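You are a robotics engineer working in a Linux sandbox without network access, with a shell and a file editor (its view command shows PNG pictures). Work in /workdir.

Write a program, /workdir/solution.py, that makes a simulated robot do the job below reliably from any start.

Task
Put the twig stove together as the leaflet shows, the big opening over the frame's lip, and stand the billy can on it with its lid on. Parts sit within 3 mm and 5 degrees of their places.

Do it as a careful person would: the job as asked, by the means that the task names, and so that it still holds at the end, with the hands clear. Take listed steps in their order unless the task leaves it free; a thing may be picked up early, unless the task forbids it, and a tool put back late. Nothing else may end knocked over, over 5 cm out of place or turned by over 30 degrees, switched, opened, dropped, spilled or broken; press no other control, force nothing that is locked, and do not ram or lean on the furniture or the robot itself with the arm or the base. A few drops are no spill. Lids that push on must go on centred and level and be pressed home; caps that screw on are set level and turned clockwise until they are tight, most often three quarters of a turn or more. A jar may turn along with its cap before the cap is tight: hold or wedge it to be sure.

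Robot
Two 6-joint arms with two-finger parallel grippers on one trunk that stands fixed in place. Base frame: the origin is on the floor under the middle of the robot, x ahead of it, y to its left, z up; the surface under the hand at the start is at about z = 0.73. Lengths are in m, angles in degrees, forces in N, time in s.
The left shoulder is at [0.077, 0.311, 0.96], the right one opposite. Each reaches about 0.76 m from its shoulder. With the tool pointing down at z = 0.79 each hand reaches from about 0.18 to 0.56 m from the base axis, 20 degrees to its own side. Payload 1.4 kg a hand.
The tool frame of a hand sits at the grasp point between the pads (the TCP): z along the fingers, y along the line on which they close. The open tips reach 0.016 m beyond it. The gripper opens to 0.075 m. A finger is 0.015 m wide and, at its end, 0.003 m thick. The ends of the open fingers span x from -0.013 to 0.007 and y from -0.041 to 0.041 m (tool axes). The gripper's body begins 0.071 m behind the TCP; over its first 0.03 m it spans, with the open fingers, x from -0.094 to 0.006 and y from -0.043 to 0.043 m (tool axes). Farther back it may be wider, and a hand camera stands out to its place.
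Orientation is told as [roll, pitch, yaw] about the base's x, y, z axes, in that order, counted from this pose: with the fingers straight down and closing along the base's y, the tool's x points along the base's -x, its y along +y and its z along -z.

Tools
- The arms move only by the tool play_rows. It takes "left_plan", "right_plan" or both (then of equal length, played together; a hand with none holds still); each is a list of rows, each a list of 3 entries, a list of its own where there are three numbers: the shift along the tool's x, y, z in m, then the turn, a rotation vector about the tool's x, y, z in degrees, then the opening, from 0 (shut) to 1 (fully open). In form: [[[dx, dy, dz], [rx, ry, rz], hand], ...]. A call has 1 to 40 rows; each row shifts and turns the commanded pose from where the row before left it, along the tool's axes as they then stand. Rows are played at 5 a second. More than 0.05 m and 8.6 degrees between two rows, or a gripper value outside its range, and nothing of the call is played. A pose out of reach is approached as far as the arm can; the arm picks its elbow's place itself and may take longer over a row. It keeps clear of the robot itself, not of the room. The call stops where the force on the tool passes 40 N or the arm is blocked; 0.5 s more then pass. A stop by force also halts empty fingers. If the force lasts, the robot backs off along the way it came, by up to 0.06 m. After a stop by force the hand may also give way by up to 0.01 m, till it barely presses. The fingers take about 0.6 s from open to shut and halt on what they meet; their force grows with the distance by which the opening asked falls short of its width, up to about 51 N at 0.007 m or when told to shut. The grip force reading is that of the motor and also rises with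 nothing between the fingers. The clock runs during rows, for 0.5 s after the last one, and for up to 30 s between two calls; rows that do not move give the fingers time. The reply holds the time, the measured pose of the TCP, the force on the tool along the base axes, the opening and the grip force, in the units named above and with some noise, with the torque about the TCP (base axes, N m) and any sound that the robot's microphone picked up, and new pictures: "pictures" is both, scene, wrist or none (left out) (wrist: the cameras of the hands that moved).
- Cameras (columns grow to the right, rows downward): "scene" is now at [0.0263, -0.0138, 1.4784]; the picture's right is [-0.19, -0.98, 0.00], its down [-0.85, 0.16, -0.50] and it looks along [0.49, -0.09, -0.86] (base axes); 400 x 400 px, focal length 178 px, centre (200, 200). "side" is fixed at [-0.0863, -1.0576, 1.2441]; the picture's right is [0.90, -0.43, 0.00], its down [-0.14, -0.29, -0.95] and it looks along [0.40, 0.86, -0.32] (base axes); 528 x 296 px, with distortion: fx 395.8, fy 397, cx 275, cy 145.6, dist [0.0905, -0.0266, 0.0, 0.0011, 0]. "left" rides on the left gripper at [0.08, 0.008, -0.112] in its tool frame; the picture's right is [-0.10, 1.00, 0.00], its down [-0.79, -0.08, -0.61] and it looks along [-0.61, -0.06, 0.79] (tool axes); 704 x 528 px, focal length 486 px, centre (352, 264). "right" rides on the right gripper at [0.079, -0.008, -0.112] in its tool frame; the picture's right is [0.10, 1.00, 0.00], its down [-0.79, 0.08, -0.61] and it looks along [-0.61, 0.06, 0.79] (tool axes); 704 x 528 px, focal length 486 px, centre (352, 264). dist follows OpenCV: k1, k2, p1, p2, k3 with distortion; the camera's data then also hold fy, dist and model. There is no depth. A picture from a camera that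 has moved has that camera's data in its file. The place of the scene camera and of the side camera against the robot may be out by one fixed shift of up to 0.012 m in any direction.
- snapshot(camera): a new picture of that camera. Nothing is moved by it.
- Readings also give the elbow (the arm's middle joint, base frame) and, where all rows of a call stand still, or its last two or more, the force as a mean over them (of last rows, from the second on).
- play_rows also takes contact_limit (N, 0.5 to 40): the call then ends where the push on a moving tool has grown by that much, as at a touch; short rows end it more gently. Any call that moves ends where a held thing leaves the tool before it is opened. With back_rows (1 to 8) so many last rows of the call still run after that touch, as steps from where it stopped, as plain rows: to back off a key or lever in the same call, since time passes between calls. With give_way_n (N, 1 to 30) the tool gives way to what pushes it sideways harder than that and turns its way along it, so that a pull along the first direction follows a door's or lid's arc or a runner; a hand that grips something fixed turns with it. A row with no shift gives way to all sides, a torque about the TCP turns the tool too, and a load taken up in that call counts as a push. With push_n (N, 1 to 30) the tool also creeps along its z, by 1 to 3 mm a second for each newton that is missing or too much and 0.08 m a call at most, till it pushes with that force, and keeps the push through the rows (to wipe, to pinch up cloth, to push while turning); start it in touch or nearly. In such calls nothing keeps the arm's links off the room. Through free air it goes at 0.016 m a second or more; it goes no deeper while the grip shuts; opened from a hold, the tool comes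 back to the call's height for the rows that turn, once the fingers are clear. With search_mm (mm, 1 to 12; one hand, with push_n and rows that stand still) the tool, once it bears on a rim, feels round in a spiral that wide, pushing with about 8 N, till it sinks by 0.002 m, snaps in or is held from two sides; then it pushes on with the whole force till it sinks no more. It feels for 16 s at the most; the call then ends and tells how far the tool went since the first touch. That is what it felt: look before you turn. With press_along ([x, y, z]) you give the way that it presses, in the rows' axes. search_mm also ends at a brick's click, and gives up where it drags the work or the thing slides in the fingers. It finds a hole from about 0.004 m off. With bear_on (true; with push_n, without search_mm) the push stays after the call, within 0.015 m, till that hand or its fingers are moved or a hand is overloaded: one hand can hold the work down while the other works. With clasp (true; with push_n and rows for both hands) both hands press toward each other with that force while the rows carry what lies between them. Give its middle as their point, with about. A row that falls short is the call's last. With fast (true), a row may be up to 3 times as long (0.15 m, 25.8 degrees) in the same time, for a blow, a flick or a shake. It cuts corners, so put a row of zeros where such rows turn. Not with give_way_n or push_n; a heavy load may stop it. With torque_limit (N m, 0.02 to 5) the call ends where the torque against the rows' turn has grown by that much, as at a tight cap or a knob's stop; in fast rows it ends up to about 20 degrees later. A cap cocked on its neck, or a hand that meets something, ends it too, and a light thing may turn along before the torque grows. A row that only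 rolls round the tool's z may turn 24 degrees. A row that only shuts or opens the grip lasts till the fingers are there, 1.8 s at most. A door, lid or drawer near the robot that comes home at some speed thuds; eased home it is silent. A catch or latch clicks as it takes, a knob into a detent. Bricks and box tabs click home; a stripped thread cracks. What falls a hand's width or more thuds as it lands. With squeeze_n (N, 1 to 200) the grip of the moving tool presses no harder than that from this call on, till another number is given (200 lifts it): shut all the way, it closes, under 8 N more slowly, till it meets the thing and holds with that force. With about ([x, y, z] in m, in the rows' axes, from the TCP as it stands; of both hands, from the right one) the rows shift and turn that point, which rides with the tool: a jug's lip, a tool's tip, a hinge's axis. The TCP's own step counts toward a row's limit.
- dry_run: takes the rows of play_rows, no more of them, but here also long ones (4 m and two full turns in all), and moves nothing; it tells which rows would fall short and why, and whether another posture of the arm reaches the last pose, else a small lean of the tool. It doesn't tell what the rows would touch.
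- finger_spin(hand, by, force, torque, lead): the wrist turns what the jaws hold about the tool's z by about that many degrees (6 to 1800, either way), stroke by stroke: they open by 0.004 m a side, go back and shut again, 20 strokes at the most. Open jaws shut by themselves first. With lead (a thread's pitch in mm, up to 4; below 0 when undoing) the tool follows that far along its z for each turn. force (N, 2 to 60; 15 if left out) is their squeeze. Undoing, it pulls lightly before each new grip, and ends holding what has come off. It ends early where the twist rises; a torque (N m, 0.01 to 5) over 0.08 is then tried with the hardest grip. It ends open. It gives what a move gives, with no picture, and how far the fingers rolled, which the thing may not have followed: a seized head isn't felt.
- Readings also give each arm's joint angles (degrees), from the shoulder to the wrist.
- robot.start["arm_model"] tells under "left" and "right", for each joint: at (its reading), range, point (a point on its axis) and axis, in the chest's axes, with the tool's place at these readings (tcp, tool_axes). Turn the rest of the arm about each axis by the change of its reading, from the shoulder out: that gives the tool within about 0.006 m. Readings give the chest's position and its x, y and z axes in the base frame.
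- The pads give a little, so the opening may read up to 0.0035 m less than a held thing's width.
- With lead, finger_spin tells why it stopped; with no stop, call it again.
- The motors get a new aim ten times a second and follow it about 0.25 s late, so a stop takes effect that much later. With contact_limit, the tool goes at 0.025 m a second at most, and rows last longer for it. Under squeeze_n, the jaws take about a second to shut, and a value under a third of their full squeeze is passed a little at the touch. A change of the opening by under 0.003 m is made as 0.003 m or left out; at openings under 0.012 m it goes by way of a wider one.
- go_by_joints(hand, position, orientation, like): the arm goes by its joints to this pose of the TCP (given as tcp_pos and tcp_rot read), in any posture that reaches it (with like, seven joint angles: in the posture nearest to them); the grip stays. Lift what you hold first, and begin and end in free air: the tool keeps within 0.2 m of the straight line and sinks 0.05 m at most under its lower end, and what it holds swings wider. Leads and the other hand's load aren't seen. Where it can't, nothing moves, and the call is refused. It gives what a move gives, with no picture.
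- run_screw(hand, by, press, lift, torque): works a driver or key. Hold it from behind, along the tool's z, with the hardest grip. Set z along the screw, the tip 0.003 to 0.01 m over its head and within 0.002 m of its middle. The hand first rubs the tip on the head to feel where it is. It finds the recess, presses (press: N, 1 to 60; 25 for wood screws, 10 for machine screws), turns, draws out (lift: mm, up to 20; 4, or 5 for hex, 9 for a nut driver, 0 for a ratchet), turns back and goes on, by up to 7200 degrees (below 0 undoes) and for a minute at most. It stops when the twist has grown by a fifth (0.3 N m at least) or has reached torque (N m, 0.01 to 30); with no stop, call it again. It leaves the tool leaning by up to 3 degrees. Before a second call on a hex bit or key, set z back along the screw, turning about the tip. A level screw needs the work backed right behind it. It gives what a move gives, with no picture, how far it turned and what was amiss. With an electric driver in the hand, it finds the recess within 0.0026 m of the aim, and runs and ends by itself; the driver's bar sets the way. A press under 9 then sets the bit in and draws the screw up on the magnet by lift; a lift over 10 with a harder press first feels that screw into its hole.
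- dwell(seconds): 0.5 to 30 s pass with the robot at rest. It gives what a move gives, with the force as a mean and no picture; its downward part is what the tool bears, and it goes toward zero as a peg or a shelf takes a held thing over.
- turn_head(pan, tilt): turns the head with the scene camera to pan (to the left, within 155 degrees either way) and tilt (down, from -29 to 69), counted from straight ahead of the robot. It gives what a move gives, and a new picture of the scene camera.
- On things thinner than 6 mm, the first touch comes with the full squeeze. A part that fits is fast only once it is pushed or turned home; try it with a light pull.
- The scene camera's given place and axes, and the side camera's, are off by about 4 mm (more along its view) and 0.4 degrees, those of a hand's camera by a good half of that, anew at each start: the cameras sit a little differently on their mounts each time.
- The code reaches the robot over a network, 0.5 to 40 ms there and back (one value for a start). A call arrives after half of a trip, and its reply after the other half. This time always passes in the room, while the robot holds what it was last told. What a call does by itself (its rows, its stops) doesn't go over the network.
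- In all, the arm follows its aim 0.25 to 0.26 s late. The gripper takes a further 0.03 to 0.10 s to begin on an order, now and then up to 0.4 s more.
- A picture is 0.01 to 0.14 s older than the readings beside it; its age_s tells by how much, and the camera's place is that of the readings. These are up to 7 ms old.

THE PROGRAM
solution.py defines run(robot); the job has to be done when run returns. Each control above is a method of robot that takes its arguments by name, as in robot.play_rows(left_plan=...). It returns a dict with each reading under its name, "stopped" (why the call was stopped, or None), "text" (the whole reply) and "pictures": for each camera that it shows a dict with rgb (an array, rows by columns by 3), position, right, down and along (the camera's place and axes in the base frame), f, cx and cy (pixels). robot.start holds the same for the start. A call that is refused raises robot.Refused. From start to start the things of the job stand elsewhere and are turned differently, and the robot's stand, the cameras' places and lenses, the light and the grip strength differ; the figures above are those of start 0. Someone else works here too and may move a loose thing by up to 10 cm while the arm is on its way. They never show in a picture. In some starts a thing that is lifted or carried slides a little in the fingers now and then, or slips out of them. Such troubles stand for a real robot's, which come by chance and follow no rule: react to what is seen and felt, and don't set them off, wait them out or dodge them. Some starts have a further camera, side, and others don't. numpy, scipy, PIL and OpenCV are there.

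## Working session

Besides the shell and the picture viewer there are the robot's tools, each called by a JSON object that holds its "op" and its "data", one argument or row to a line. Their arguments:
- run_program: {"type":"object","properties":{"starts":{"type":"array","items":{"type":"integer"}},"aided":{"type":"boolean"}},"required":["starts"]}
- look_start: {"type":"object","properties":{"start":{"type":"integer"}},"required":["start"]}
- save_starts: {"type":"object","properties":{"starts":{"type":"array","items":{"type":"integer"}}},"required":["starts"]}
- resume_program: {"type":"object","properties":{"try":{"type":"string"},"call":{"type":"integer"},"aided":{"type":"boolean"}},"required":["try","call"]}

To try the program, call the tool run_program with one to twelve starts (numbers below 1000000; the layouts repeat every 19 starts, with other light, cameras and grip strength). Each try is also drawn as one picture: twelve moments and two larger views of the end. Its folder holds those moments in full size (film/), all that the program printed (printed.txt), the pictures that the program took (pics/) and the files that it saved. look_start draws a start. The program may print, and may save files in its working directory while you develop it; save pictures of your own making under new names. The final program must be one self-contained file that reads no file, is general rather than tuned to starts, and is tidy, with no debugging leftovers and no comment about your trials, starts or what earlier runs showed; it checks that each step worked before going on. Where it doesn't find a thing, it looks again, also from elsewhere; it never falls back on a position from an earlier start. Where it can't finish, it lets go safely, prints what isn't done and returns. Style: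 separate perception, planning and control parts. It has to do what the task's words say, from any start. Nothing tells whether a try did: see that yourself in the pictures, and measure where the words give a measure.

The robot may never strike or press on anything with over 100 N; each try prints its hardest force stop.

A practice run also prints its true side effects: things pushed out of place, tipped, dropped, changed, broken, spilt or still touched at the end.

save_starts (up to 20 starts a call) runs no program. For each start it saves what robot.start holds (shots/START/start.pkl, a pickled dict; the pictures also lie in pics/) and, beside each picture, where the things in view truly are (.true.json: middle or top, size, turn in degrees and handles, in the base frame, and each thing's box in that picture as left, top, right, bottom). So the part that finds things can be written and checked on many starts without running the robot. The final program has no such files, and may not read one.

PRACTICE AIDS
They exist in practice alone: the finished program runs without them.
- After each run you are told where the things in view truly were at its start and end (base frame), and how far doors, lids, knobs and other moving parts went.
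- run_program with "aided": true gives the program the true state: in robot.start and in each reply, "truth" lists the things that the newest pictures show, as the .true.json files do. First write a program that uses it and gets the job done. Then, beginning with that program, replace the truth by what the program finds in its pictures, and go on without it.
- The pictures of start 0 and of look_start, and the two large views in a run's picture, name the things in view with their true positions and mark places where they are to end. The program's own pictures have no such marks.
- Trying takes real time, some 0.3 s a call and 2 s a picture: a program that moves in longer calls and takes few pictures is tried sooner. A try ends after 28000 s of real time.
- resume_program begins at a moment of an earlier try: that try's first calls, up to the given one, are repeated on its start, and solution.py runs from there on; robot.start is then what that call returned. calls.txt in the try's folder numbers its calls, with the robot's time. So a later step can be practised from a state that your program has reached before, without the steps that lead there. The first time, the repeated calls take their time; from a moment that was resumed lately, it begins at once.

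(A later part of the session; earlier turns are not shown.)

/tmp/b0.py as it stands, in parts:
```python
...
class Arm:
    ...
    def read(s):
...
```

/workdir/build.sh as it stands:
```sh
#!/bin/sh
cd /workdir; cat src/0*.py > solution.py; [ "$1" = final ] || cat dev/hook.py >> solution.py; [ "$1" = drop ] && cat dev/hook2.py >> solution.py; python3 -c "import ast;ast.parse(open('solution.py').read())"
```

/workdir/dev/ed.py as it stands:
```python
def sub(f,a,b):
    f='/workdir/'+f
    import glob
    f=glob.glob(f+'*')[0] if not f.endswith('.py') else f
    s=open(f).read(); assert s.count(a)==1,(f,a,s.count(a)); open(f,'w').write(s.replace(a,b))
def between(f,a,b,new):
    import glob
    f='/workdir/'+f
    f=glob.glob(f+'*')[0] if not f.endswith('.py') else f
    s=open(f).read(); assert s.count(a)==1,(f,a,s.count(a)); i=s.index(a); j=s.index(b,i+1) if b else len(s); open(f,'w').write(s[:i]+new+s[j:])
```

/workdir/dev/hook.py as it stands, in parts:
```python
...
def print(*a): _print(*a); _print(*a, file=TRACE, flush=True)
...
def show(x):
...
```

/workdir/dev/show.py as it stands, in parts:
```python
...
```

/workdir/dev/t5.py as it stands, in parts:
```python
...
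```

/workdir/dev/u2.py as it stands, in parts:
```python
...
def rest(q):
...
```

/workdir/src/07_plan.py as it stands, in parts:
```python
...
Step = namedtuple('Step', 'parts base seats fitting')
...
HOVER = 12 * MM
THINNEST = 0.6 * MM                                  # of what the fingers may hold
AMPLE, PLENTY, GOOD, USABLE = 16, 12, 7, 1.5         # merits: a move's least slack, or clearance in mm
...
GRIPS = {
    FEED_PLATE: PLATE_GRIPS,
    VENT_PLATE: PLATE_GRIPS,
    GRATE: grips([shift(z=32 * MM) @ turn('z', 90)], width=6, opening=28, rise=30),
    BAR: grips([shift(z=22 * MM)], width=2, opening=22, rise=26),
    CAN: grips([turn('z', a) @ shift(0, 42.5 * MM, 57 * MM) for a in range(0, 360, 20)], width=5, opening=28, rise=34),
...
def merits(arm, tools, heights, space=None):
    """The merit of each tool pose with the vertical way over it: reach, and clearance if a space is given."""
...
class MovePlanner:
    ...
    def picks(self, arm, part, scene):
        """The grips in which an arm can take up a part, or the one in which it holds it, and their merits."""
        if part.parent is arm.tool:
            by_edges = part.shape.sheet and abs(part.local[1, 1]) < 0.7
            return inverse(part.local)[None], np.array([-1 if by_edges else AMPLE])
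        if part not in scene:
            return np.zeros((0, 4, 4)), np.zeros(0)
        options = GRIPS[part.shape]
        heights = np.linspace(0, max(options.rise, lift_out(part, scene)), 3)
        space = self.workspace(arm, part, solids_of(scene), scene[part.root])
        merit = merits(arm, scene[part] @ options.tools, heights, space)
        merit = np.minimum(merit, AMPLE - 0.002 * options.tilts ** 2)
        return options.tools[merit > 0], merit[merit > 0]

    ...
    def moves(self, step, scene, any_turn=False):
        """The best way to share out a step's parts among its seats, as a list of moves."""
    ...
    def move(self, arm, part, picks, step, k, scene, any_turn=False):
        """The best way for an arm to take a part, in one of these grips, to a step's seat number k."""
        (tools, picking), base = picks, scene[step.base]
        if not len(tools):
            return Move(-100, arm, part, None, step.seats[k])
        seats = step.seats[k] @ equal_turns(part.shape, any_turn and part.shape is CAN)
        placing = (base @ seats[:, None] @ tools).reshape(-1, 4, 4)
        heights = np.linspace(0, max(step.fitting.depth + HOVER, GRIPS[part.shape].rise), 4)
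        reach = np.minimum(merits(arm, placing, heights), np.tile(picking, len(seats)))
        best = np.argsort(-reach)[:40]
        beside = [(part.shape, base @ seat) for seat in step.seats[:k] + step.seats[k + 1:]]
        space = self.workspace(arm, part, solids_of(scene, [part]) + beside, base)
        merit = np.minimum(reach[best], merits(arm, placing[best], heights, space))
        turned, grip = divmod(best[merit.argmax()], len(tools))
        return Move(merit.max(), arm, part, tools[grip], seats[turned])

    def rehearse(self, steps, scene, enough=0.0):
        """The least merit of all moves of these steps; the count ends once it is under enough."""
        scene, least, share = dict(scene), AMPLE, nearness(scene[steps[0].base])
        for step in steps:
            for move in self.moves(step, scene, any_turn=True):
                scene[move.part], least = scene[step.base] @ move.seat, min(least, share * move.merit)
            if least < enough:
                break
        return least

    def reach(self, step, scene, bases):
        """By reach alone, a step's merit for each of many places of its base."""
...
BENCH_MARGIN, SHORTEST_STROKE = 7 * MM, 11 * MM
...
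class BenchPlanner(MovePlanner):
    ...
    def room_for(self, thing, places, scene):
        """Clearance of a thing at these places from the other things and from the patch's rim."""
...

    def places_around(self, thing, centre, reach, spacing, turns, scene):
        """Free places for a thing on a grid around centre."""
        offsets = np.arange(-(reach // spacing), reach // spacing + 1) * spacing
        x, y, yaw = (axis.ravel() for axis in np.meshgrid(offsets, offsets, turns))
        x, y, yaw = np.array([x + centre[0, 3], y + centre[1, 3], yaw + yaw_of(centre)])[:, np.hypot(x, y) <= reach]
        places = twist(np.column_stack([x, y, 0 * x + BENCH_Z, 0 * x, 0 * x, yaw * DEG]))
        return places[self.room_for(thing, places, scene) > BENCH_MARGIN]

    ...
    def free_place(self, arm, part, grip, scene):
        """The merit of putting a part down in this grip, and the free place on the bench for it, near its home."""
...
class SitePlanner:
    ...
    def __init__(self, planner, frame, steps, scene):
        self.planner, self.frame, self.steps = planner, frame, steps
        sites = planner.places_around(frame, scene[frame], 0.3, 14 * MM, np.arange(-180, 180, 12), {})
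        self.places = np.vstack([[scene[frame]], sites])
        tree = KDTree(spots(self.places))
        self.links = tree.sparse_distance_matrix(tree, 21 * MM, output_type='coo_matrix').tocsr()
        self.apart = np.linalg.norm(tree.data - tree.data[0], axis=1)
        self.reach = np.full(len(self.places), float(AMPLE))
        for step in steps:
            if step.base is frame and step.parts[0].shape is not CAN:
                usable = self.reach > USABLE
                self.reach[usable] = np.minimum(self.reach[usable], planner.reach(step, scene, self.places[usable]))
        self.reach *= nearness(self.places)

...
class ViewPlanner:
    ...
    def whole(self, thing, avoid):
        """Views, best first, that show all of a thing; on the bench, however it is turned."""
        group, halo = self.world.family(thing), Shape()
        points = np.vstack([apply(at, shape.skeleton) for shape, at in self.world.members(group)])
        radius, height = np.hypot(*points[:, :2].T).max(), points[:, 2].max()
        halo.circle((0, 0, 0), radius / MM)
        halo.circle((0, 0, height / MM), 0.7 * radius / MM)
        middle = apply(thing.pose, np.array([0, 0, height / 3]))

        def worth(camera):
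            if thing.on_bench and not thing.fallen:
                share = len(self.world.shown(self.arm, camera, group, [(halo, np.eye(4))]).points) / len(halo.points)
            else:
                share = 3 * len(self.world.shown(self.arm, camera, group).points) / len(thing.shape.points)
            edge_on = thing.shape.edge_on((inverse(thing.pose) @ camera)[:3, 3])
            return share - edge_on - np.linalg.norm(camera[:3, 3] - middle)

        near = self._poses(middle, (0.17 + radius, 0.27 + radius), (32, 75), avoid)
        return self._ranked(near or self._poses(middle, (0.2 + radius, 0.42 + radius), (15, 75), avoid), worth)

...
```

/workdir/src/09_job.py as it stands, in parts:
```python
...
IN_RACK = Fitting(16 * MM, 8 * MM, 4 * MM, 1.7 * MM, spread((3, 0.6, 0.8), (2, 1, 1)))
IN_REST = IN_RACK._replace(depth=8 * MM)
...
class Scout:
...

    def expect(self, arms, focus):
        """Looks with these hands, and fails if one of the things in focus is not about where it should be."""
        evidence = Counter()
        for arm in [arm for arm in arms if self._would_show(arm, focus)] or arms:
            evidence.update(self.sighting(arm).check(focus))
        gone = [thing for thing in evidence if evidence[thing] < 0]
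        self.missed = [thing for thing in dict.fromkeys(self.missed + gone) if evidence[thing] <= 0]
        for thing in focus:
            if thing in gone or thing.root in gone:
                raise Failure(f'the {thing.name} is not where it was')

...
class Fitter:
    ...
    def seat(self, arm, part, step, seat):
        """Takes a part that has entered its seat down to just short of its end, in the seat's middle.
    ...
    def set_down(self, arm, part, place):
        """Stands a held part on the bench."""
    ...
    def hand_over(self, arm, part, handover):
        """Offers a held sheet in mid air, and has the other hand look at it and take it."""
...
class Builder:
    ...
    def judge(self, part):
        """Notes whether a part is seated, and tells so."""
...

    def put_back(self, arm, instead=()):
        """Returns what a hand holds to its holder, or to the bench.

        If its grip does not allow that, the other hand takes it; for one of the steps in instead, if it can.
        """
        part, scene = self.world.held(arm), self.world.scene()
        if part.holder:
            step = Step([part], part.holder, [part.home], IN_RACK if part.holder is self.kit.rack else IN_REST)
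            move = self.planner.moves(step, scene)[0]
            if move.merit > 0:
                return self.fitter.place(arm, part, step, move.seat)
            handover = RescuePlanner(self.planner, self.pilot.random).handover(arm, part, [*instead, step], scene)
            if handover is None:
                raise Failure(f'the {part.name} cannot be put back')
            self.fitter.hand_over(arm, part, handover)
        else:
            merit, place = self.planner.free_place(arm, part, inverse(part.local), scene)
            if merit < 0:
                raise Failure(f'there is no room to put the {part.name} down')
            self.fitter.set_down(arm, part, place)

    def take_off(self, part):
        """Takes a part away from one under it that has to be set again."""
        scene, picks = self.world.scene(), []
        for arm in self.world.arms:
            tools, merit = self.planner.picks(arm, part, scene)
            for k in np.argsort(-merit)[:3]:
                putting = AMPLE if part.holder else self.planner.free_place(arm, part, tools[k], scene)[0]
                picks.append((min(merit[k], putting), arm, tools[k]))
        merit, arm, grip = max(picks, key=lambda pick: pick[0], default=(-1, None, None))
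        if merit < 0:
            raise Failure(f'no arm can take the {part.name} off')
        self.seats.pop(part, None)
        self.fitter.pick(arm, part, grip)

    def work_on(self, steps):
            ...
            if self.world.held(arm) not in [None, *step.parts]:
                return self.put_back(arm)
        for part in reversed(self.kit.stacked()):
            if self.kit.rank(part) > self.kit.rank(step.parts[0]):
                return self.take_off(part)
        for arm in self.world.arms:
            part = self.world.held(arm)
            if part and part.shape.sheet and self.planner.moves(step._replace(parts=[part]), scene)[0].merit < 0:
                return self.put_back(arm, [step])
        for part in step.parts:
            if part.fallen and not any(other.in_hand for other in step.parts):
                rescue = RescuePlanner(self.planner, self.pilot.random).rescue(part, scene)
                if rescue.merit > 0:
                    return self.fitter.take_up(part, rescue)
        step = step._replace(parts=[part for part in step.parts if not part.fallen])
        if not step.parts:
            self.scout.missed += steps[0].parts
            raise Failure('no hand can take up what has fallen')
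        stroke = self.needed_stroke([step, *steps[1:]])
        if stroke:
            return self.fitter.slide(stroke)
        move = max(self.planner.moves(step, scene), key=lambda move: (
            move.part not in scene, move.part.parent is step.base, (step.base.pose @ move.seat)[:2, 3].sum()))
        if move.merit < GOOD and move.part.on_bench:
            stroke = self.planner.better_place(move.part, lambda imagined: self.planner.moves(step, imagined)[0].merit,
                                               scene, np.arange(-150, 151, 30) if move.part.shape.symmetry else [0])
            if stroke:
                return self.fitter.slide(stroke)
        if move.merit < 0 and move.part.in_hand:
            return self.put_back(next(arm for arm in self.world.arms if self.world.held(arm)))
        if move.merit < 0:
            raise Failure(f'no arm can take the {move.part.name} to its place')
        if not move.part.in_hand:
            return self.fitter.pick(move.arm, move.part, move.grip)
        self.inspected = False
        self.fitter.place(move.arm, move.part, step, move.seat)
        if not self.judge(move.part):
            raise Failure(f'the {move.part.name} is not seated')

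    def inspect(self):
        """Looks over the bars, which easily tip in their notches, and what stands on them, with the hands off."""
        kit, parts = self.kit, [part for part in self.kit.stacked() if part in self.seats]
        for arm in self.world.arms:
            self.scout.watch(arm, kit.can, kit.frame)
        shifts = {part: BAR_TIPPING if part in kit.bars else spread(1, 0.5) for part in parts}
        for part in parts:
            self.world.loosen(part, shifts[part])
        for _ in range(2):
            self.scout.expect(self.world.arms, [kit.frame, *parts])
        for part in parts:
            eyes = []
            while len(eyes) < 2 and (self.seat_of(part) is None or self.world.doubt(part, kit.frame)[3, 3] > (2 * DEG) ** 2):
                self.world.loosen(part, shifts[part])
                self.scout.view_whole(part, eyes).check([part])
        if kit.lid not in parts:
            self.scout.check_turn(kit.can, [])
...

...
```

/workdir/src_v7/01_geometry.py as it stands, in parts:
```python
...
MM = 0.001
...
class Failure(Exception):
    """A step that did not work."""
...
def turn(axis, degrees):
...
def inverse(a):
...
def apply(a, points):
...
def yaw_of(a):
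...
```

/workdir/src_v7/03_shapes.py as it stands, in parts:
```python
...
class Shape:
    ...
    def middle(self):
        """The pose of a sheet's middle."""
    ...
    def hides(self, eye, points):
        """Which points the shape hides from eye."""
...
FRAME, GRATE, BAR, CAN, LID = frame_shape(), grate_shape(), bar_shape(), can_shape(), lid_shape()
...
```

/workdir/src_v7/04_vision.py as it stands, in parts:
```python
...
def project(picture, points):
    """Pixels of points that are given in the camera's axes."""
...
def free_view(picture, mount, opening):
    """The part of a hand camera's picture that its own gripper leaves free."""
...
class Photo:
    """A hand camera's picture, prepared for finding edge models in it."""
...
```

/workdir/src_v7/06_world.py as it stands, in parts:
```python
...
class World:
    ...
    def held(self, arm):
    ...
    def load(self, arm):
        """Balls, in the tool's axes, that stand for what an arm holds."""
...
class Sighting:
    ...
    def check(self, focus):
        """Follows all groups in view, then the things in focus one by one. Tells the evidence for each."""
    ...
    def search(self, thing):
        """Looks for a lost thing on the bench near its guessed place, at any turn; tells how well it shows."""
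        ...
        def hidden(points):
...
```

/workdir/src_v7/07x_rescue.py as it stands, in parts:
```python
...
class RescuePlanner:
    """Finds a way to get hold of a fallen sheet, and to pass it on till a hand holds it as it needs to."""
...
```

```bash
cd /workdir/dev; grep -n -E "#(8[89]|9[0-2]|10[3-8]) " ../runs/033_start62/trace.txt | cut -c1-170; python3 - <<'E'
from rb import *
L,M=mont.load('033_start62')
for r in L:
    if r.get('n') in list(range(87,93))+list(range(102,109)):
        p=[p for n,p,l in r['poses'] if n=='billy can'][0];print(r['n'],round(yaw_of(p)),p[:3,3].round(3),[(x['yaw'],x['centre']) for x in r['truth'] if x['name']=='billy can'])
E
```

```text
271:1349    #88 r can:0.90n257 d0.8,0.3 | frame*:0.83n106 d0.1,0.0 | lid:0.80n97 d0.5,0.0
277:1368   #89 l can:0.85n305 d4.7,6.3 | frame*:0.85n271 d0.9,0.1 | lid:0.86n77 d0.9,0.1
278:1379   #90 l mark_turn can:0.75n57 (-104.9)
279:1389   #91 l mark_turn can:0.73n61 (104.2)
280:1400   #92 l mark_turn can:0.80n61 (-1.0)
314:1577    #103 r can:0.90n305 d1.9,0.3 | frame*:0.85n105 d0.2,0.0 | lid:0.92n127 d0.3,0.0
320:1606   #104 l can:0.79n314 d4.9,10.0 | frame*:0.75n41 d0.5,0.1 | lid:0.83n53 d0.6,0.1
321:1621   #105 l mark_turn can:0.68n49 (-127.5)
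322:1627   #106 l mark_turn can:0.70n48 (-177.7)
323:1634   #107 l mark_turn can:0.63n61 (-53.6)
324:1641   #108 l mark_turn can:0.74n61 (-0.5)
87 -104 [ 0.558 -0.219  0.73 ] [(-106.0, [0.554, -0.241, 0.764])]
88 -105 [ 0.558 -0.219  0.73 ] [(-106.0, [0.554, -0.241, 0.764])]
89 -158 [ 0.562 -0.18   0.73 ] [(-160.0, [0.546, -0.189, 0.764])]
90 97 [ 0.562 -0.18   0.73 ] [(-160.0, [0.546, -0.189, 0.764])]
91 -158 [ 0.563 -0.18   0.73 ] [(-160.0, [0.546, -0.189, 0.764])]
92 -159 [ 0.563 -0.18   0.73 ] [(-160.0, [0.546, -0.189, 0.764])]
102 -134 [ 0.555 -0.199  0.73 ] [(-135.0, [0.543, -0.216, 0.764])]
103 -134 [ 0.555 -0.199  0.73 ] [(-135.0, [0.543, -0.216, 0.764])]
104 -153 [ 0.556 -0.193  0.73 ] [(-152.0, [0.541, -0.205, 0.764])]
105 80 [ 0.557 -0.193  0.73 ] [(-152.0, [0.541, -0.205, 0.764])]
106 -98 [ 0.556 -0.193  0.73 ] [(-152.0, [0.541, -0.205, 0.764])]
107 -150 [ 0.557 -0.193  0.73 ] [(-152.0, [0.541, -0.205, 0.764])]
108 -151 [ 0.557 -0.193  0.73 ] [(-152.0, [0.541, -0.205, 0.764])]
```

```bash
cd /workdir/dev; export OMP_NUM_THREADS=1; python3 show.py 033_start62 90 105 106 107; sed -n 160,178p ../src/03_*; cat ../src/04_*
```

```text
90 left ['can:0.83n317 d2.0,0.4', 'can:0.75n57 (-104.9)', 'can:0.83n317 d0.4,0.5']
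105 left ['can:0.70n304 d1.8,0.6', 'can:0.68n49 (-127.5)', 'can:0.76n305 d0.7,0.6']
106 left ['can:0.72n298 d1.7,0.2', 'can:0.70n48 (-177.7)', 'can:0.80n290 d0.7,0.2']
107 left ['can:0.81n299 d0.7,0.8', 'can:0.63n61 (-53.6)', 'can:0.79n318 d0.5,0.1']
    shape = Shape(symmetry=2, sheet=True)
    half = [(55, 0), (58, -6), (64, -6), (64, 24)]
    for y in (-1, 1):
        shape.edges([(x, y, z) for x, z in half + [(-x, z) for x, z in half[::-1]]], closed=True)
    shape.bulk((-64, 64), (-1, 1), (0, 24))
    return shape


def can_shape():
    shape = Shape()
    shape.cylinder(44, (2, 68), hollow=True)
    for z in (3, 68):
        shape.circle((0, 0, z), 41.1)
    shape.marked_box((44, 84.8), (-6.5, 6.5), (46.5, 55.8), turns=24)
    return shape


def lid_shape():
    shape = Shape(symmetry=0)

# ======================================================================================================
# Perception: fitting edge models to one picture
# ======================================================================================================

Edges = namedtuple('Edges', 'points pixels normals slopes')
Fit = namedtuple('Fit', 'pose information pull share count merit')      # share of its points that meet an edge
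NO_FIT = Fit(None, None, None, 0.0, 0, -np.inf)

ORIENTATIONS = 8
EDGE_NOISE, MODEL_ERROR = 0.65, 0.2 * MM             # in pixels, and on the thing
NEAREST = 0.06
INDEPENDENT_POINTS = 40
CHANCE_HITS = 0.3


def camera_pose(picture):
    u, _, v = np.linalg.svd(np.array([picture['right'], picture['down'], picture['along']]).T)
    return pose(u @ v, picture['position'])


def project(picture, points):
    """Pixels of points that are given in the camera's axes."""
    depth = np.maximum(points[..., 2:], 0.01)
    return points[..., :2] / depth * picture['f'] + (picture['cx'] - 0.5, picture['cy'] - 0.5)


def free_view(picture, mount, opening):
    """The part of a hand camera's picture that its own gripper leaves free."""
    free = np.ones(picture['rgb'].shape[:2], np.uint8)
    finger = np.array([(8, -1, 17), (-9, -1, 17), (8, 4, 17), (-9, 4, 17), (9, 13, -40), (9, 25, -66),
                       (9, -1, -66), (-60, -1, -66), (-60, 25, -66)]) * MM + (0, opening * FULL_OPENING / 2, 0)
    body = np.array(list(itertools.product((-90, 9), (-48, 48), (-66, -110)))) * MM
    for part in (finger, finger * (1, -1, 1), body):
        corners = project(picture, apply(inverse(mount), part))
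        cv2.fillConvexPoly(free, cv2.convexHull(corners.astype(np.int32)), 0)
    return cv2.erode(free, np.ones((13, 13), np.uint8), borderValue=0) > 0


def visible_edges(picture, free, place, members, blocked):
    """The edge points that a camera sees of a rigid group.

    place is the group's pose in the camera's axes, members are (shape, pose in the group), and blocked
    tells for points in the camera's axes whether something else hides them.
    """
    eye = inverse(place)[:3, 3]
    outlines = [shape.outline(apply(inverse(at), eye)) for shape, at in members]
    points = np.vstack([apply(at, p) for (p, _), (_, at) in zip(outlines, members)])
    directions = np.vstack([d @ at[:3, :3].T for (_, d), (_, at) in zip(outlines, members)])
    seen = apply(place, points)
    pixels = project(picture, seen)
    tangents = project(picture, apply(place, points + directions * MM)) - pixels
    lengths = np.linalg.norm(tangents, axis=1) + 1e-9
    keep = ((seen[:, 2] > NEAREST) & (lengths * seen[:, 2] > 0.25 * MM * picture['f'])
            & (pixels > 0).all(1) & (pixels < free.shape[::-1]).all(1))
    keep[keep] = free[pixels[keep, 1].astype(int), pixels[keep, 0].astype(int)]
    for shape, at in members:
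        keep[keep] = ~shape.hides(apply(inverse(at), eye), apply(inverse(at), points[keep]))
    keep[keep] = ~blocked(seen[keep])
    normals = tangents[keep, ::-1] * (-1, 1) / lengths[keep, None]
    seen = seen[keep]
    across = np.column_stack([normals, -(normals * seen[:, :2]).sum(1) / seen[:, 2]]) * picture['f'] / seen[:, 2:]
    across = across @ place[:3, :3]
    slopes = np.hstack([across, np.cross(points[keep], across)])
    return Edges(points[keep], pixels[keep], normals, slopes)


def edge_information(slopes, weights):
    """Weights of edge points as measurements; neighbours share their errors, so they count for less."""
    variances = EDGE_NOISE ** 2 + ((MODEL_ERROR * slopes[:, :3]) ** 2).sum(1)
    weights = weights * min(1, INDEPENDENT_POINTS / (weights.sum() + 1e-9)) / variances
    return slopes.T @ (slopes * weights[:, None]), weights


class Photo:
    """A hand camera's picture, prepared for finding edge models in it."""

    def __init__(self, picture, free):
        self.picture, self.free = picture, free
        image = picture['rgb'].astype(np.float32)
        self.image = cv2.GaussianBlur(np.log(image + 0.35 * np.median(image)), (0, 0), 0.7)
        self.random = np.random.default_rng(0)
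        self.levels = self._edge_maps()

    def _edge_maps(self):
        """How edge-like each pixel is for each orientation, at four degrees of blur."""
        gx, gy = (cv2.Sobel(self.image, cv2.CV_32F, *order, scale=1 / 8) for order in ((1, 0), (0, 1)))
        xx, xy, yy = (cv2.blur(cv2.transform(g, np.full((1, 3), 1 / 3)), (3, 3)) for g in (gx * gx, gx * gy, gy * gy))
        angles = np.arange(ORIENTATIONS) * np.pi / ORIENTATIONS
        across = [np.sqrt(np.maximum(c * c * xx + 2 * c * s * xy + s * s * yy, 0))
                  for c, s in zip(np.cos(angles).tolist(), np.sin(angles).tolist())]
        pyramids = []
        for k in range(ORIENTATIONS):
            strength = np.maximum(across[k] - across[k - ORIENTATIONS // 2], 0) * self.free
            pyramid = [strength / (strength + 0.03)]
            for _ in range(3):
                pyramid.append(cv2.pyrDown(pyramid[-1]))
            pyramids.append([np.pad(cv2.GaussianBlur(m, (0, 0), 0.7) - 0.7 * cv2.GaussianBlur(m, (0, 0), 3), 1)
                             for m in pyramid])
        return [np.array(maps) for maps in zip(*pyramids)]

    def _scores(self, edges, places, level):
        maps = self.levels[level]
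        bins = np.round(np.arctan2(edges.normals[:, 1], edges.normals[:, 0]) / np.pi * ORIENTATIONS).astype(int)
        pixels = project(self.picture, apply(places.astype(np.float32), edges.points.astype(np.float32)))
        cells = np.clip(pixels / 2 ** level + 1.5, 0, np.array(maps.shape[:0:-1]) - 1).astype(int)
        return maps[bins % ORIENTATIONS, cells[..., 1], cells[..., 0]].mean(1)

    def side_scores(self, corners, level):
        """How well each side of many polygons (camera's axes) meets an edge."""
        maps, pixels = self.levels[level], project(self.picture, corners).astype(np.float32)
        sides = np.roll(pixels, -1, 1) - pixels
        bins = np.round(np.arctan2(sides[..., 0], -sides[..., 1]) / np.pi * ORIENTATIONS).astype(int) % ORIENTATIONS
        points = pixels[:, :, None] + sides[:, :, None] * np.linspace(0.07, 0.93, 8, dtype=np.float32)[:, None]
        cells = np.clip(points / 2 ** level + 1.5, 0, np.array(maps.shape[:0:-1], np.float32) - 1).astype(np.int32)
        return maps[bins[..., None], cells[..., 1], cells[..., 0]].mean(2)

    def _draw(self, covariance, count):
        return self.random.normal(size=(count, 6)) @ np.linalg.cholesky(covariance).T

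    def _search(self, edges, place, covariance, modes):
        """Poses near place at which the edges fit well, with their scores: a coarse to fine random search."""
        total = len(edges.points)
        edges = Edges(*(column[::max(1, total // 130)] for column in edges))
        metric = edges.slopes.T @ edges.slopes / len(edges.points)
        prior = np.linalg.inv(covariance)
        start = int(np.clip(np.log2(np.sqrt(np.trace(metric @ covariance)) / 2.5), 0, 2))
        volume = np.sqrt(np.linalg.det(np.eye(6) + covariance @ metric / 4 ** start))
        motions = self._draw(covariance, int(np.clip(30 * volume, 300, 6000)))
        motions = motions[np.argsort(-self._scores(edges, place @ twist(motions), start))]
        found = []
        while len(motions) and len(found) < modes:
            best, apart = motions[:1], motions - motions[0]
            motions = motions[((apart @ metric) * apart).sum(1) > 4 ** (start + 1)]
            for level in (start, start, max(start - 1, 0), max(start - 1, 0), 0):
                steps = self._draw(np.linalg.inv(metric / 4 ** level / 0.7 + prior), 160)
                trials = np.vstack([best, best[np.arange(160) % len(best)] + steps])
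                scores = self._scores(edges, place @ twist(trials), level) - 0.002 * ((trials @ prior) * trials).sum(1)
                best = trials[np.argsort(-scores)[:8]]
            found.append((scores.max() * np.sqrt(total), place @ twist(best[0])))
        return found

    def _nearest_edges(self, edges, blur):
        """For each edge point the offset to the picture's nearest edge, and that edge's weight."""
        span = np.arange(-int(2.5 * blur) - 1.5, int(2.5 * blur) + 1.6, 0.5)
        profile = 0
        for along in range(-2, 3):
            centres = edges.pixels + along * edges.normals[:, ::-1] * (-1, 1)
            grid = (centres[:, None] + span[:, None] * edges.normals[:, None]).astype(np.float32)
            profile = profile + cv2.remap(self.image, grid, None, cv2.INTER_LINEAR, borderMode=cv2.BORDER_REPLICATE)
        slope = np.sqrt((((profile[:, 2:] - profile[:, :-2]) / 5) ** 2).mean(2))
        before, middle, after, span = slope[:, :-2], slope[:, 1:-1], slope[:, 2:], span[2:-2]
        merit = np.minimum(middle, 0.08) * (middle >= before) * (middle > after) * np.exp(-0.5 * (span / blur) ** 2)
        peak = np.arange(len(merit)), merit.argmax(1)
        vertex = 0.25 * (before - after)[peak] / ((before - 2 * middle + after)[peak] - 1e-9)
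        weights = np.clip((middle[peak] - 0.007) / 0.025, 0, 1) * (merit[peak] > 0)
        return span[peak[1]] + np.clip(vertex, -0.5, 0.5), weights

    def _refine(self, edges_at, place, expected, covariance):
        prior = np.linalg.inv(covariance)
        for blur in (2.0, 1.4, 1.0, 1.0):
            edges = edges_at(place)
            if len(edges.points) < 12:
                return NO_FIT
            offsets, strengths = self._nearest_edges(edges, blur)
            motion, back = np.zeros(6), motion_between(place, expected)
            for _ in range(4):
                misses = offsets - edges.slopes @ motion
                information, weights = edge_information(edges.slopes, strengths / (1 + (misses / (0.5 * blur)) ** 2))
                motion = np.linalg.solve(information + prior, edges.slopes.T @ (weights * offsets) + prior @ back)
            place = place @ twist(motion)
        misses = offsets - edges.slopes @ motion
        hits = strengths * (abs(misses) < 1)
        merit = (hits - CHANCE_HITS).sum() - back @ prior @ back
        return Fit(place, information, edges.slopes.T @ (weights * misses), hits.mean(), len(hits), merit)

    def match(self, members, guesses, covariance, blocked):
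        """The best fit of a rigid group near any of the guessed poses (camera's axes)."""
        def edges_at(place):
            return visible_edges(self.picture, self.free, place, members, blocked)

        found = []
        for guess in guesses:
            edges = edges_at(guess)
            if len(edges.points) >= 12:
                modes = 6 if len(guesses) == 1 else 2
                found += [(*mode, guess) for mode in self._search(edges, guess, covariance, modes)]
        found.sort(key=lambda mode: -mode[0])
        fits = [self._refine(edges_at, place, guess, covariance) for _, place, guess in found[:2 + len(guesses) // 3]]
        return max(fits, key=lambda fit: fit.merit, default=NO_FIT)
```

View /workdir/v/a.png

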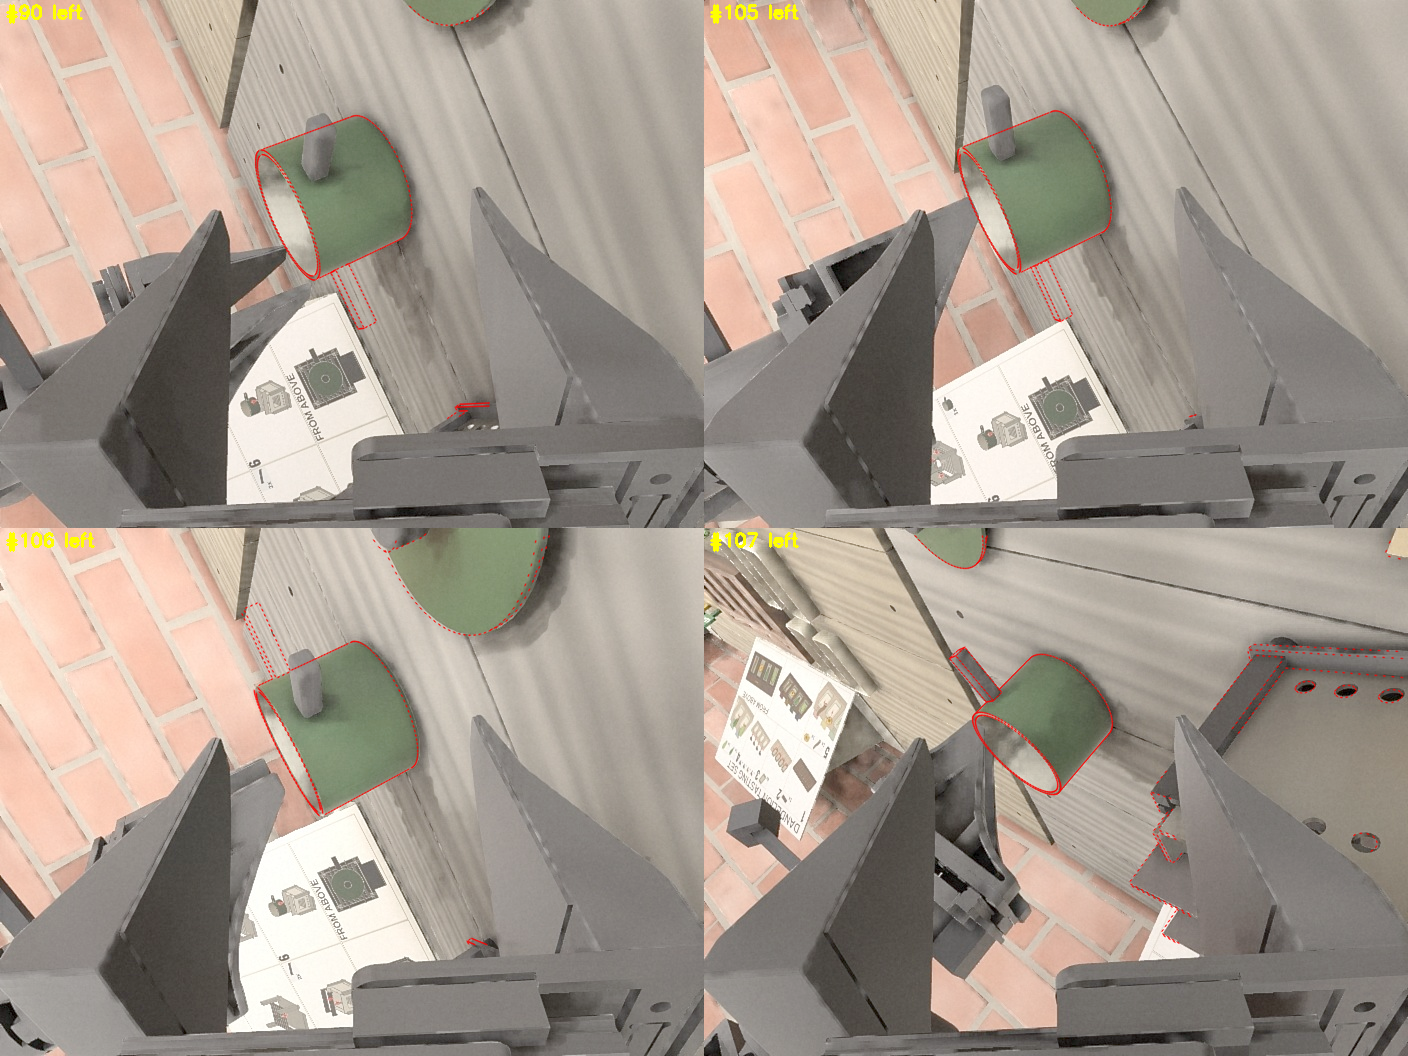

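```bash
cd /workdir/dev; export OMP_NUM_THREADS=1; cat rb.py | head -20; cat > t6.py <<'E'
from rb import *
import re,os
def contrast(ph,place,hidden):
    mid=apply(place,np.array([(x,0,51) for x in np.linspace(50,81,12)])*MM)
    mid=mid[~hidden(mid)]
    side=np.cross(mid,place[:3,0]);side*=11*MM/np.linalg.norm(side,axis=1,keepdims=True)
    px=np.round(project(ph.picture,np.array([mid,mid+side,mid-side]))).astype(int)
    ok=((px>=0)&(px<ph.free.shape[::-1])).all((0,2));px=px[:,ok];ok=ph.free[px[...,1],px[...,0]].all(0);px=px[:,ok]
    if px.shape[1]<4: return 0
    c=ph.image[px[...,1],px[...,0]]
    return np.linalg.norm(np.median(c[1:]-c[0],axis=1),axis=1).min()
rows=[]
for run in sorted(os.listdir('/workdir/runs')):
    if run[:3] not in('032','033') or not os.path.exists(f'/workdir/runs/{run}/log.pkl'): continue
    L,M=mont.load(run);tr=open(f'/workdir/runs/{run}/trace.txt').read()
    for r in L:
        if 'n' not in r: continue
        m=re.search(rf'#{r["n"]} . mark_turn can:(.*)',tr)
        if not m: continue
        p=[p for n,p,l in r['poses'] if n=='billy can'][0];c=[x for x in r['truth'] or [] if x['name']=='billy can']
        if not c: continue
        pic={**r['pic'],'rgb':cv2.imdecode(r['pic']['rgb'],1)};ph=Photo(pic,free_view(pic,r['mount'],r['opening']))
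        e=(c[0]['yaw']-yaw_of(p)+180)%360-180
        place=inverse(r['cam'])@p@turn('z',e if abs(e)>8 else 0)
        hid=lambda P:CAN.mark.rest.hides(inverse(place)[:3,3],apply(inverse(place),P))
        cs=np.array([contrast(ph,place@turn('z',a),hid) for a in range(0,360,5)])
        fit=contrast(ph,inverse(r['cam'])@p,hid)
        eye=inverse(place)[:3,3]
        rows.append((cs[[0,1,-1]].max(),cs[3:-2].max(),fit,abs(e)>8,run[-2:],r['n'],m[1],round(np.degrees(np.arctan2(eye[1],eye[0])))))
rows.sort()
print(len(rows))
for x in rows[:32]+[x for x in rows[32:] if x[3]]: print('true %.2f other %.2f fit %.2f'%x[:3],*x[3:])
print(np.percentile([x[0] for x in rows],[10,25,50,75]),np.percentile([x[1] for x in rows],[25,50,75,90,100]))
E
python3 t6.py
```

```text
from lib import *
SH={'frame':FRAME,'lid':LID,'billy can':CAN,'plate holder':RACK,'bar rest':REST,'grate':GRATE,'feed plate':FEED_PLATE,'vent plate':VENT_PLATE,'pot bar':BAR}
NAMES={'frame':'stove frame','grate':'fire grate','lid':'billy lid'}
CEN={'frame':(0,-18,50),'billy can':(20.5,0,34),'grate':(0,0,18.8),'lid':(0,0,15),'pot bar':(0,0,9),'plate holder':(0,0,11),'bar rest':(0,0,7.8)}
def cen(t): return np.array(CEN.get(t.name,(0,0,50)))*MM
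ST=pickle.load(open('/workdir/shots/0/start.pkl','rb'))
def rebuild(r):
    pic={**r['pic'],'rgb':cv2.imdecode(r['pic']['rgb'],1)}
    arms=[Arm(h,rd(ST,h),ST['pictures'][h]) for h in(LEFT,RIGHT)];T=[]
    for nm,p,lost in r['poses']:
        t=Thing(nm,SH[nm],None);t.local=p;t.lost=lost;T.append(t)
    W=World(arms,T)
    for k,(a,q,tool) in enumerate(zip(arms,r['joints'],r['tools'])):
        a.joints=q;a.pose=forward(a.side,q).tool;a.tool.local=inverse(a.pose)@tool;a.opening=r.get('openings',[.1,.1])[k]
    arm=arms[r['side']==RIGHT];arm.opening=r['opening'];arm.mount=r['mount'];arm.lens=pic;arm.camera.local=inverse(arm.tool.pose)@r['cam']
    return W,arm,Photo(pic,free_view(pic,arm.mount,arm.opening))
def true_of(r,t):
    c=[x for x in r['truth'] or [] if x['name']==NAMES.get(t.name,t.name)]
    return min(c,key=lambda x:np.linalg.norm(x['centre']-apply(t.pose,cen(t)))) if c else None
125
true 0.00 other 0.17 fit 0.00 False 59 195 0.80n15 (0.4) 165
true 0.00 other 0.19 fit 0.07 True 67 85 0.49n54 (120.4) -151
true 0.00 other 0.26 fit 0.07 True 70 4 0.42n31 (None) 112
true 0.00 other 0.94 fit 0.00 True 67 86 0.45n56 (None) -169
true 0.00 other 0.96 fit 0.30 True 67 87 0.39n44 (None) 156
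true 0.00 other 1.21 fit 0.02 True 67 89 0.51n40 (-48.7) 178
true 0.00 other 1.23 fit 0.36 True 67 88 0.42n37 (None) 159
true 0.00 other 1.26 fit 0.02 True 67 90 0.51n54 (1.3) 163
true 0.06 other 0.45 fit 0.06 False 54 268 0.67n61 (0.6) 25
true 0.06 other 0.32 fit 0.06 False 52 5 0.69n63 (-0.1) 22
true 0.08 other 1.38 fit 0.08 False 56 5 0.67n61 (0.6) 44
true 0.08 other 0.64 fit 0.08 False 72 4 0.64n63 (-0.5) -46
true 0.10 other 0.54 fit 0.05 False 63 120 0.61n43 (-1.0) -1
true 0.10 other 0.37 fit 0.08 False 53 306 0.63n61 (-1.0) -4
true 0.11 other 0.33 fit 0.09 False 73 138 0.83n63 (0.5) 67
true 0.11 other 1.44 fit 0.11 False 65 4 0.56n63 (1.0) 29
true 0.12 other 0.24 fit 0.08 False 73 122 0.59n56 (-0.1) 38
true 0.12 other 0.38 fit 0.12 False 64 4 0.63n61 (66.8) 22
true 0.12 other 0.20 fit 0.12 False 55 5 0.59n62 (-0.3) 48
true 0.12 other 0.17 fit 0.10 False 68 4 0.61n63 (-0.2) -12
true 0.12 other 0.69 fit 0.12 False 53 281 0.62n59 (-0.3) -42
true 0.13 other 0.51 fit 0.13 False 56 101 0.73n63 (1.2) 67
true 0.16 other 0.15 fit 0.16 False 60 4 0.62n45 (0.5) 126
true 0.17 other 0.17 fit 0.17 False 58 92 0.87n29 (0.2) 111
true 0.18 other 0.43 fit 0.13 False 61 103 0.61n52 (0.3) 79
true 0.18 other 0.50 fit 0.10 True 62 106 0.70n48 (-177.7) -24
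true 0.18 other 0.28 fit 0.07 False 72 5 0.66n61 (-0.2) -32
true 0.18 other 0.53 fit 0.18 False 53 199 0.67n61 (-0.0) -12
true 0.20 other 0.53 fit 0.10 False 62 4 0.69n63 (-0.1) -39
true 0.20 other 0.13 fit 0.11 False 50 5 0.59n60 (-0.1) -63
true 0.20 other 0.33 fit 0.20 False 55 170 0.65n56 (-0.2) -13
true 0.21 other 0.67 fit 0.08 True 62 90 0.75n57 (-104.9) -23
true 0.64 other 0.43 fit 0.02 True 62 105 0.68n49 (-127.5) -40
[0.1   0.209 0.314 0.458] [0.242 0.405 0.594 0.941 1.78 ]
```

```bash
cd /workdir/dev; cp -r ../src ../src_v8; cat > e.py <<'E'
from ed import *
P='src/07_';J='src/09_'
# held grip only if the scene does not have the part
sub(P,'''        if part.parent is arm.tool:
            by_edges = part.shape.sheet and abs(part.local[1, 1]) < 0.7
            return inverse(part.local)[None], np.array([-1 if by_edges else AMPLE])
        if part not in scene:
            return np.zeros((0, 4, 4)), np.zeros(0)
''','''        if part not in scene and part.parent is arm.tool:
            by_edges = part.shape.sheet and abs(part.local[1, 1]) < 0.7
            return inverse(part.local)[None], np.array([-1 if by_edges else AMPLE])
        if part not in scene:
            return np.zeros((0, 4, 4)), np.zeros(0)
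''')
sub(P,'''        reach = np.minimum(merits(arm, placing, heights), np.tile(picking, len(seats)))
        best = np.argsort(-reach)[:40]
''','''        reach = np.minimum(merits(arm, placing, heights), np.tile(picking, len(seats)))
        if part.shape is CAN and part in scene:
            within = reach > 0
            for angle in (-CAN_SWIVEL, CAN_SWIVEL):
                swivelled = (base @ seats[:, None] @ turn('z', angle) @ tools).reshape(-1, 4, 4)[within]
                reach[within] = np.clip(merits(arm, swivelled, heights) + 4, reach[within] / 3, reach[within])
        best = np.argsort(-reach)[:40]
''')
sub(P,'''THINNEST = 0.6 * MM ''','''CAN_SWIVEL = 6                                       # degrees by which the can may turn in the fingers
THINNEST = 0.6 * MM ''')
sub(P,'''    def rehearse(self''','''    def needs_both_hands(self, part, step, scene):
        """Whether a sheet can be seated, but in none of the grips in which it can be taken from its holder."""
        scene, tools = {**scene, part: part.holder.pose @ part.home}, GRIPS[part.shape].tools

        def best(picks):
            return max(self.move(arm, part, picks(arm), step, k, scene).merit
                       for arm in self.world.arms for k in range(len(step.seats)))

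        return best(lambda arm: self.picks(arm, part, scene)) <= 0 < best(lambda _: (tools, np.full(len(tools), AMPLE)))

    def rehearse(self''')
sub(P,'''    def places_around(self, thing, centre, reach, spacing, turns, scene):''','''    def places_around(self, thing, centre, reach, spacing, turns, scene, margin=BENCH_MARGIN):''')
sub(P,'''scene) > BENCH_MARGIN]''','''scene) > margin]''')
sub(P,'''        sites = planner.places_around(frame, scene[frame], 0.3, 14 * MM, np.arange(-180, 180, 12), {})
''','''        margin = min(BENCH_MARGIN, planner.room_for(frame, scene[frame][None], {})[0] - 3 * MM)
        sites = planner.places_around(frame, scene[frame], 0.3, 14 * MM, np.arange(-180, 180, 12), {}, margin)
''')
sub(P,'''"""Views, best first, that show all of a thing; on the bench, however it is turned."""''','''"""Views, best first, that show all of a thing; on the bench, however it is turned.

        A lip or a handle shows best from steeply above.
        """''')
sub(P,'''            return share - edge_on - np.linalg.norm(camera[:3, 3] - middle)''','''            distance = np.linalg.norm(camera[:3, 3] - middle)
            return share - edge_on - distance + bool(thing.shape.mark) * (camera[2, 3] - middle[2]) / distance''')
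# job
sub(J,'''    def expect(self, arms, focus):
        """Looks with these hands, and fails if one of the things in focus is not about where it should be."""''','''    def expect(self, arms, focus, half_hidden=()):
        """Looks with these hands, and fails if one of the things in focus is not about where it should be.

        Half hidden things are followed as well, but are not missed if they do not show.
        """''')
sub(J,'''.check(focus))
        gone = [thing for thing in evidence if evidence[thing] < 0]''','''.check([*focus, *half_hidden]))
        gone = [thing for thing in evidence if evidence[thing] < 0 and thing not in half_hidden]''')
sub(J,'''            self.scout.expect(self.world.arms, [kit.frame, *parts])''','''            self.scout.expect(self.world.arms, [kit.frame] + [part for part in parts if part not in kit.bars], kit.bars)''')
between(J,'''    def put_back(self, arm''','''    def take_off(self''','''    def pass_on(self, arm, steps):
        """Gives a held sheet to the other hand, if possible in a grip that suits one of these steps."""
        part = self.world.held(arm)
        handover = RescuePlanner(self.planner, self.pilot.random).handover(arm, part, steps, self.world.scene())
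        if handover is None:
            raise Failure(f'the {part.name} cannot be passed to the other hand')
        self.fitter.hand_over(arm, part, handover)

    def put_back(self, arm, instead=()):
        """Returns what a hand holds to its holder, or to the bench.

        If its grip does not allow that, the other hand takes it; for one of the steps in instead, if it can.
        """
        part, scene = self.world.held(arm), self.world.scene()
        if part.holder:
            step = Step([part], part.holder, [part.home], IN_RACK if part.holder is self.kit.rack else IN_REST)
            move = self.planner.moves(step, scene)[0]
            if move.merit > 0:
                return self.fitter.place(arm, part, step, move.seat)
            return self.pass_on(arm, [*instead, step])
        merit, place = self.planner.free_place(arm, part, inverse(part.local), scene)
        if merit < 0:
            raise Failure(f'there is no room to put the {part.name} down')
        return self.fitter.set_down(arm, part, place)

''')
sub(J,'''        """Takes a part away from one under it that has to be set again."""''','''        """Takes a part off what it is on, in a grip that need not suit its seat."""''')
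sub(J,'''                return self.put_back(arm, [step])
''','''                return (self.pass_on if self.planner.needs_both_hands(part, step, scene) else self.put_back)(arm, [step])
''')
sub(J,'''            move.part not in scene, move.part.parent is step.base, (step''','''            move.part not in scene, move.merit > 0, move.part.parent is step.base, (step''')
sub(J,'''        if move.merit < 0:
            raise Failure(f'no arm can take the {move.part.name} to its place')
''','''        if move.merit < 0 and move.part.holder and self.planner.needs_both_hands(move.part, step, scene):
            return self.take_off(move.part)
        if move.merit < 0:
            self.scout.missed += [step.base.root, move.part.root]
            raise Failure(f'no arm can take the {move.part.name} to its place')
''')
sub(J,'''        if not self.judge(move.part):
            raise''','''        if not self.judge(move.part):
            if move.part is self.kit.can and self.rejections[move.part] % 3 == 0:
                self.seats = {part: seat for part, seat in self.seats.items() if part not in self.kit.bars}
            raise''')
E
python3 e.py; cd ..; ./build.sh; grep -n "" runs/033_start91/calls.txt | tail -5;  tail -5 runs/033_start66/calls.txt; cd dev;  OMP_NUM_THREADS=1 python3 t5.py 033_start66 26
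```

```text
160:160 496.4 s play_rows
161:161 496.4 s snapshot
162:162 497.8 s snapshot
163:163 533.3 s play_rows
164:164 538.7 s play_rows
77 209.5 s play_rows
78 209.6 s snapshot
79 210.4 s snapshot
80 245.8 s play_rows
81 251.4 s play_rows
['grate'] [0.5526 0.0315] -87.58120890260983
now -9.256036090182375 [(np.float64(-13.8), 'left'), (np.float64(-13.7), 'left'), (np.float64(2.8), 'left')]
sites 12741 reach ok 8998 open 2135 room0 [-0.0181]
   [0.4126 0.0315] -88 reach 14.8 cost 2.8 exact 14.4 1
   [0.3986 0.0175] -88 reach 15.2 cost 3.2 exact 15.2 1
   [0.3986 0.0315] -76 reach 15.2 cost 3.2 exact 15.2 1
   [0.4126 0.0315] -76 reach 14.8 cost 2.9 exact 14.4 1
   [0.3846 0.0175] -88 reach 15.2 cost 3.5 exact 15.2 1
   [0.3846 0.0175] -76 reach 15.2 cost 3.6 exact 15.2 1
   [0.4406 0.0315] -76 reach 13.9 cost 2.4 exact 13.9 1
   [0.3986 0.0175] -76 reach 14.8 cost 3.3 exact 14.8 1
best 14.432 [0.4126 0.0315] 13.68424105644226
now -9.256036090182375 [(np.float64(-13.8), 'left'), (np.float64(-13.7), 'left'), (np.float64(2.8), 'left')]
sites 12741 reach ok 9013 open 2135 room0 [-0.0181]
   [0.4126 0.0315] -88 reach 14.8 cost 2.8 exact 14.8 1
   [0.3986 0.0175] -88 reach 15.2 cost 3.2 exact 15.2 1
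   [0.3986 0.0315] -76 reach 15.2 cost 3.2 exact 15.2 1
   [0.4126 0.0315] -76 reach 14.8 cost 2.9 exact 14.8 1
   [0.3846 0.0175] -88 reach 15.2 cost 3.5 exact 15.2 1
   [0.3846 0.0175] -76 reach 15.2 cost 3.6 exact 15.2 1
   [0.4406 0.0315] -76 reach 13.9 cost 2.4 exact 13.9 1
   [0.3986 0.0175] -76 reach 14.8 cost 3.3 exact 14.8 1
best 14.822455504312076 [0.4126 0.0315] 9.402678728103638
left frame picks [15. 14. 14. 14. 14. 13. 13. 12.] [array([16., 16., 16., 16., 16., 16.]), array([16., 16., 16., 16., 16., 16.]), array([16., 15., 14., 14., 12., 12.])] errors [-0.4 -0.  -0.4 -0.1 -1.7 -1.   0.   0.4  1.2  5.   4.6  0. ]
right frame picks [15. 14. 14. 13. 13. 12. 12. 11.] [array([11., 10.,  5.,  4.,  4.]), array([], dtype=float64), array([], dtype=float64)] errors [-0.8 -1.   0.4  1.6 -1.9  2.2  0.   0.8  2.6  4.3  4.9  0. ]
```

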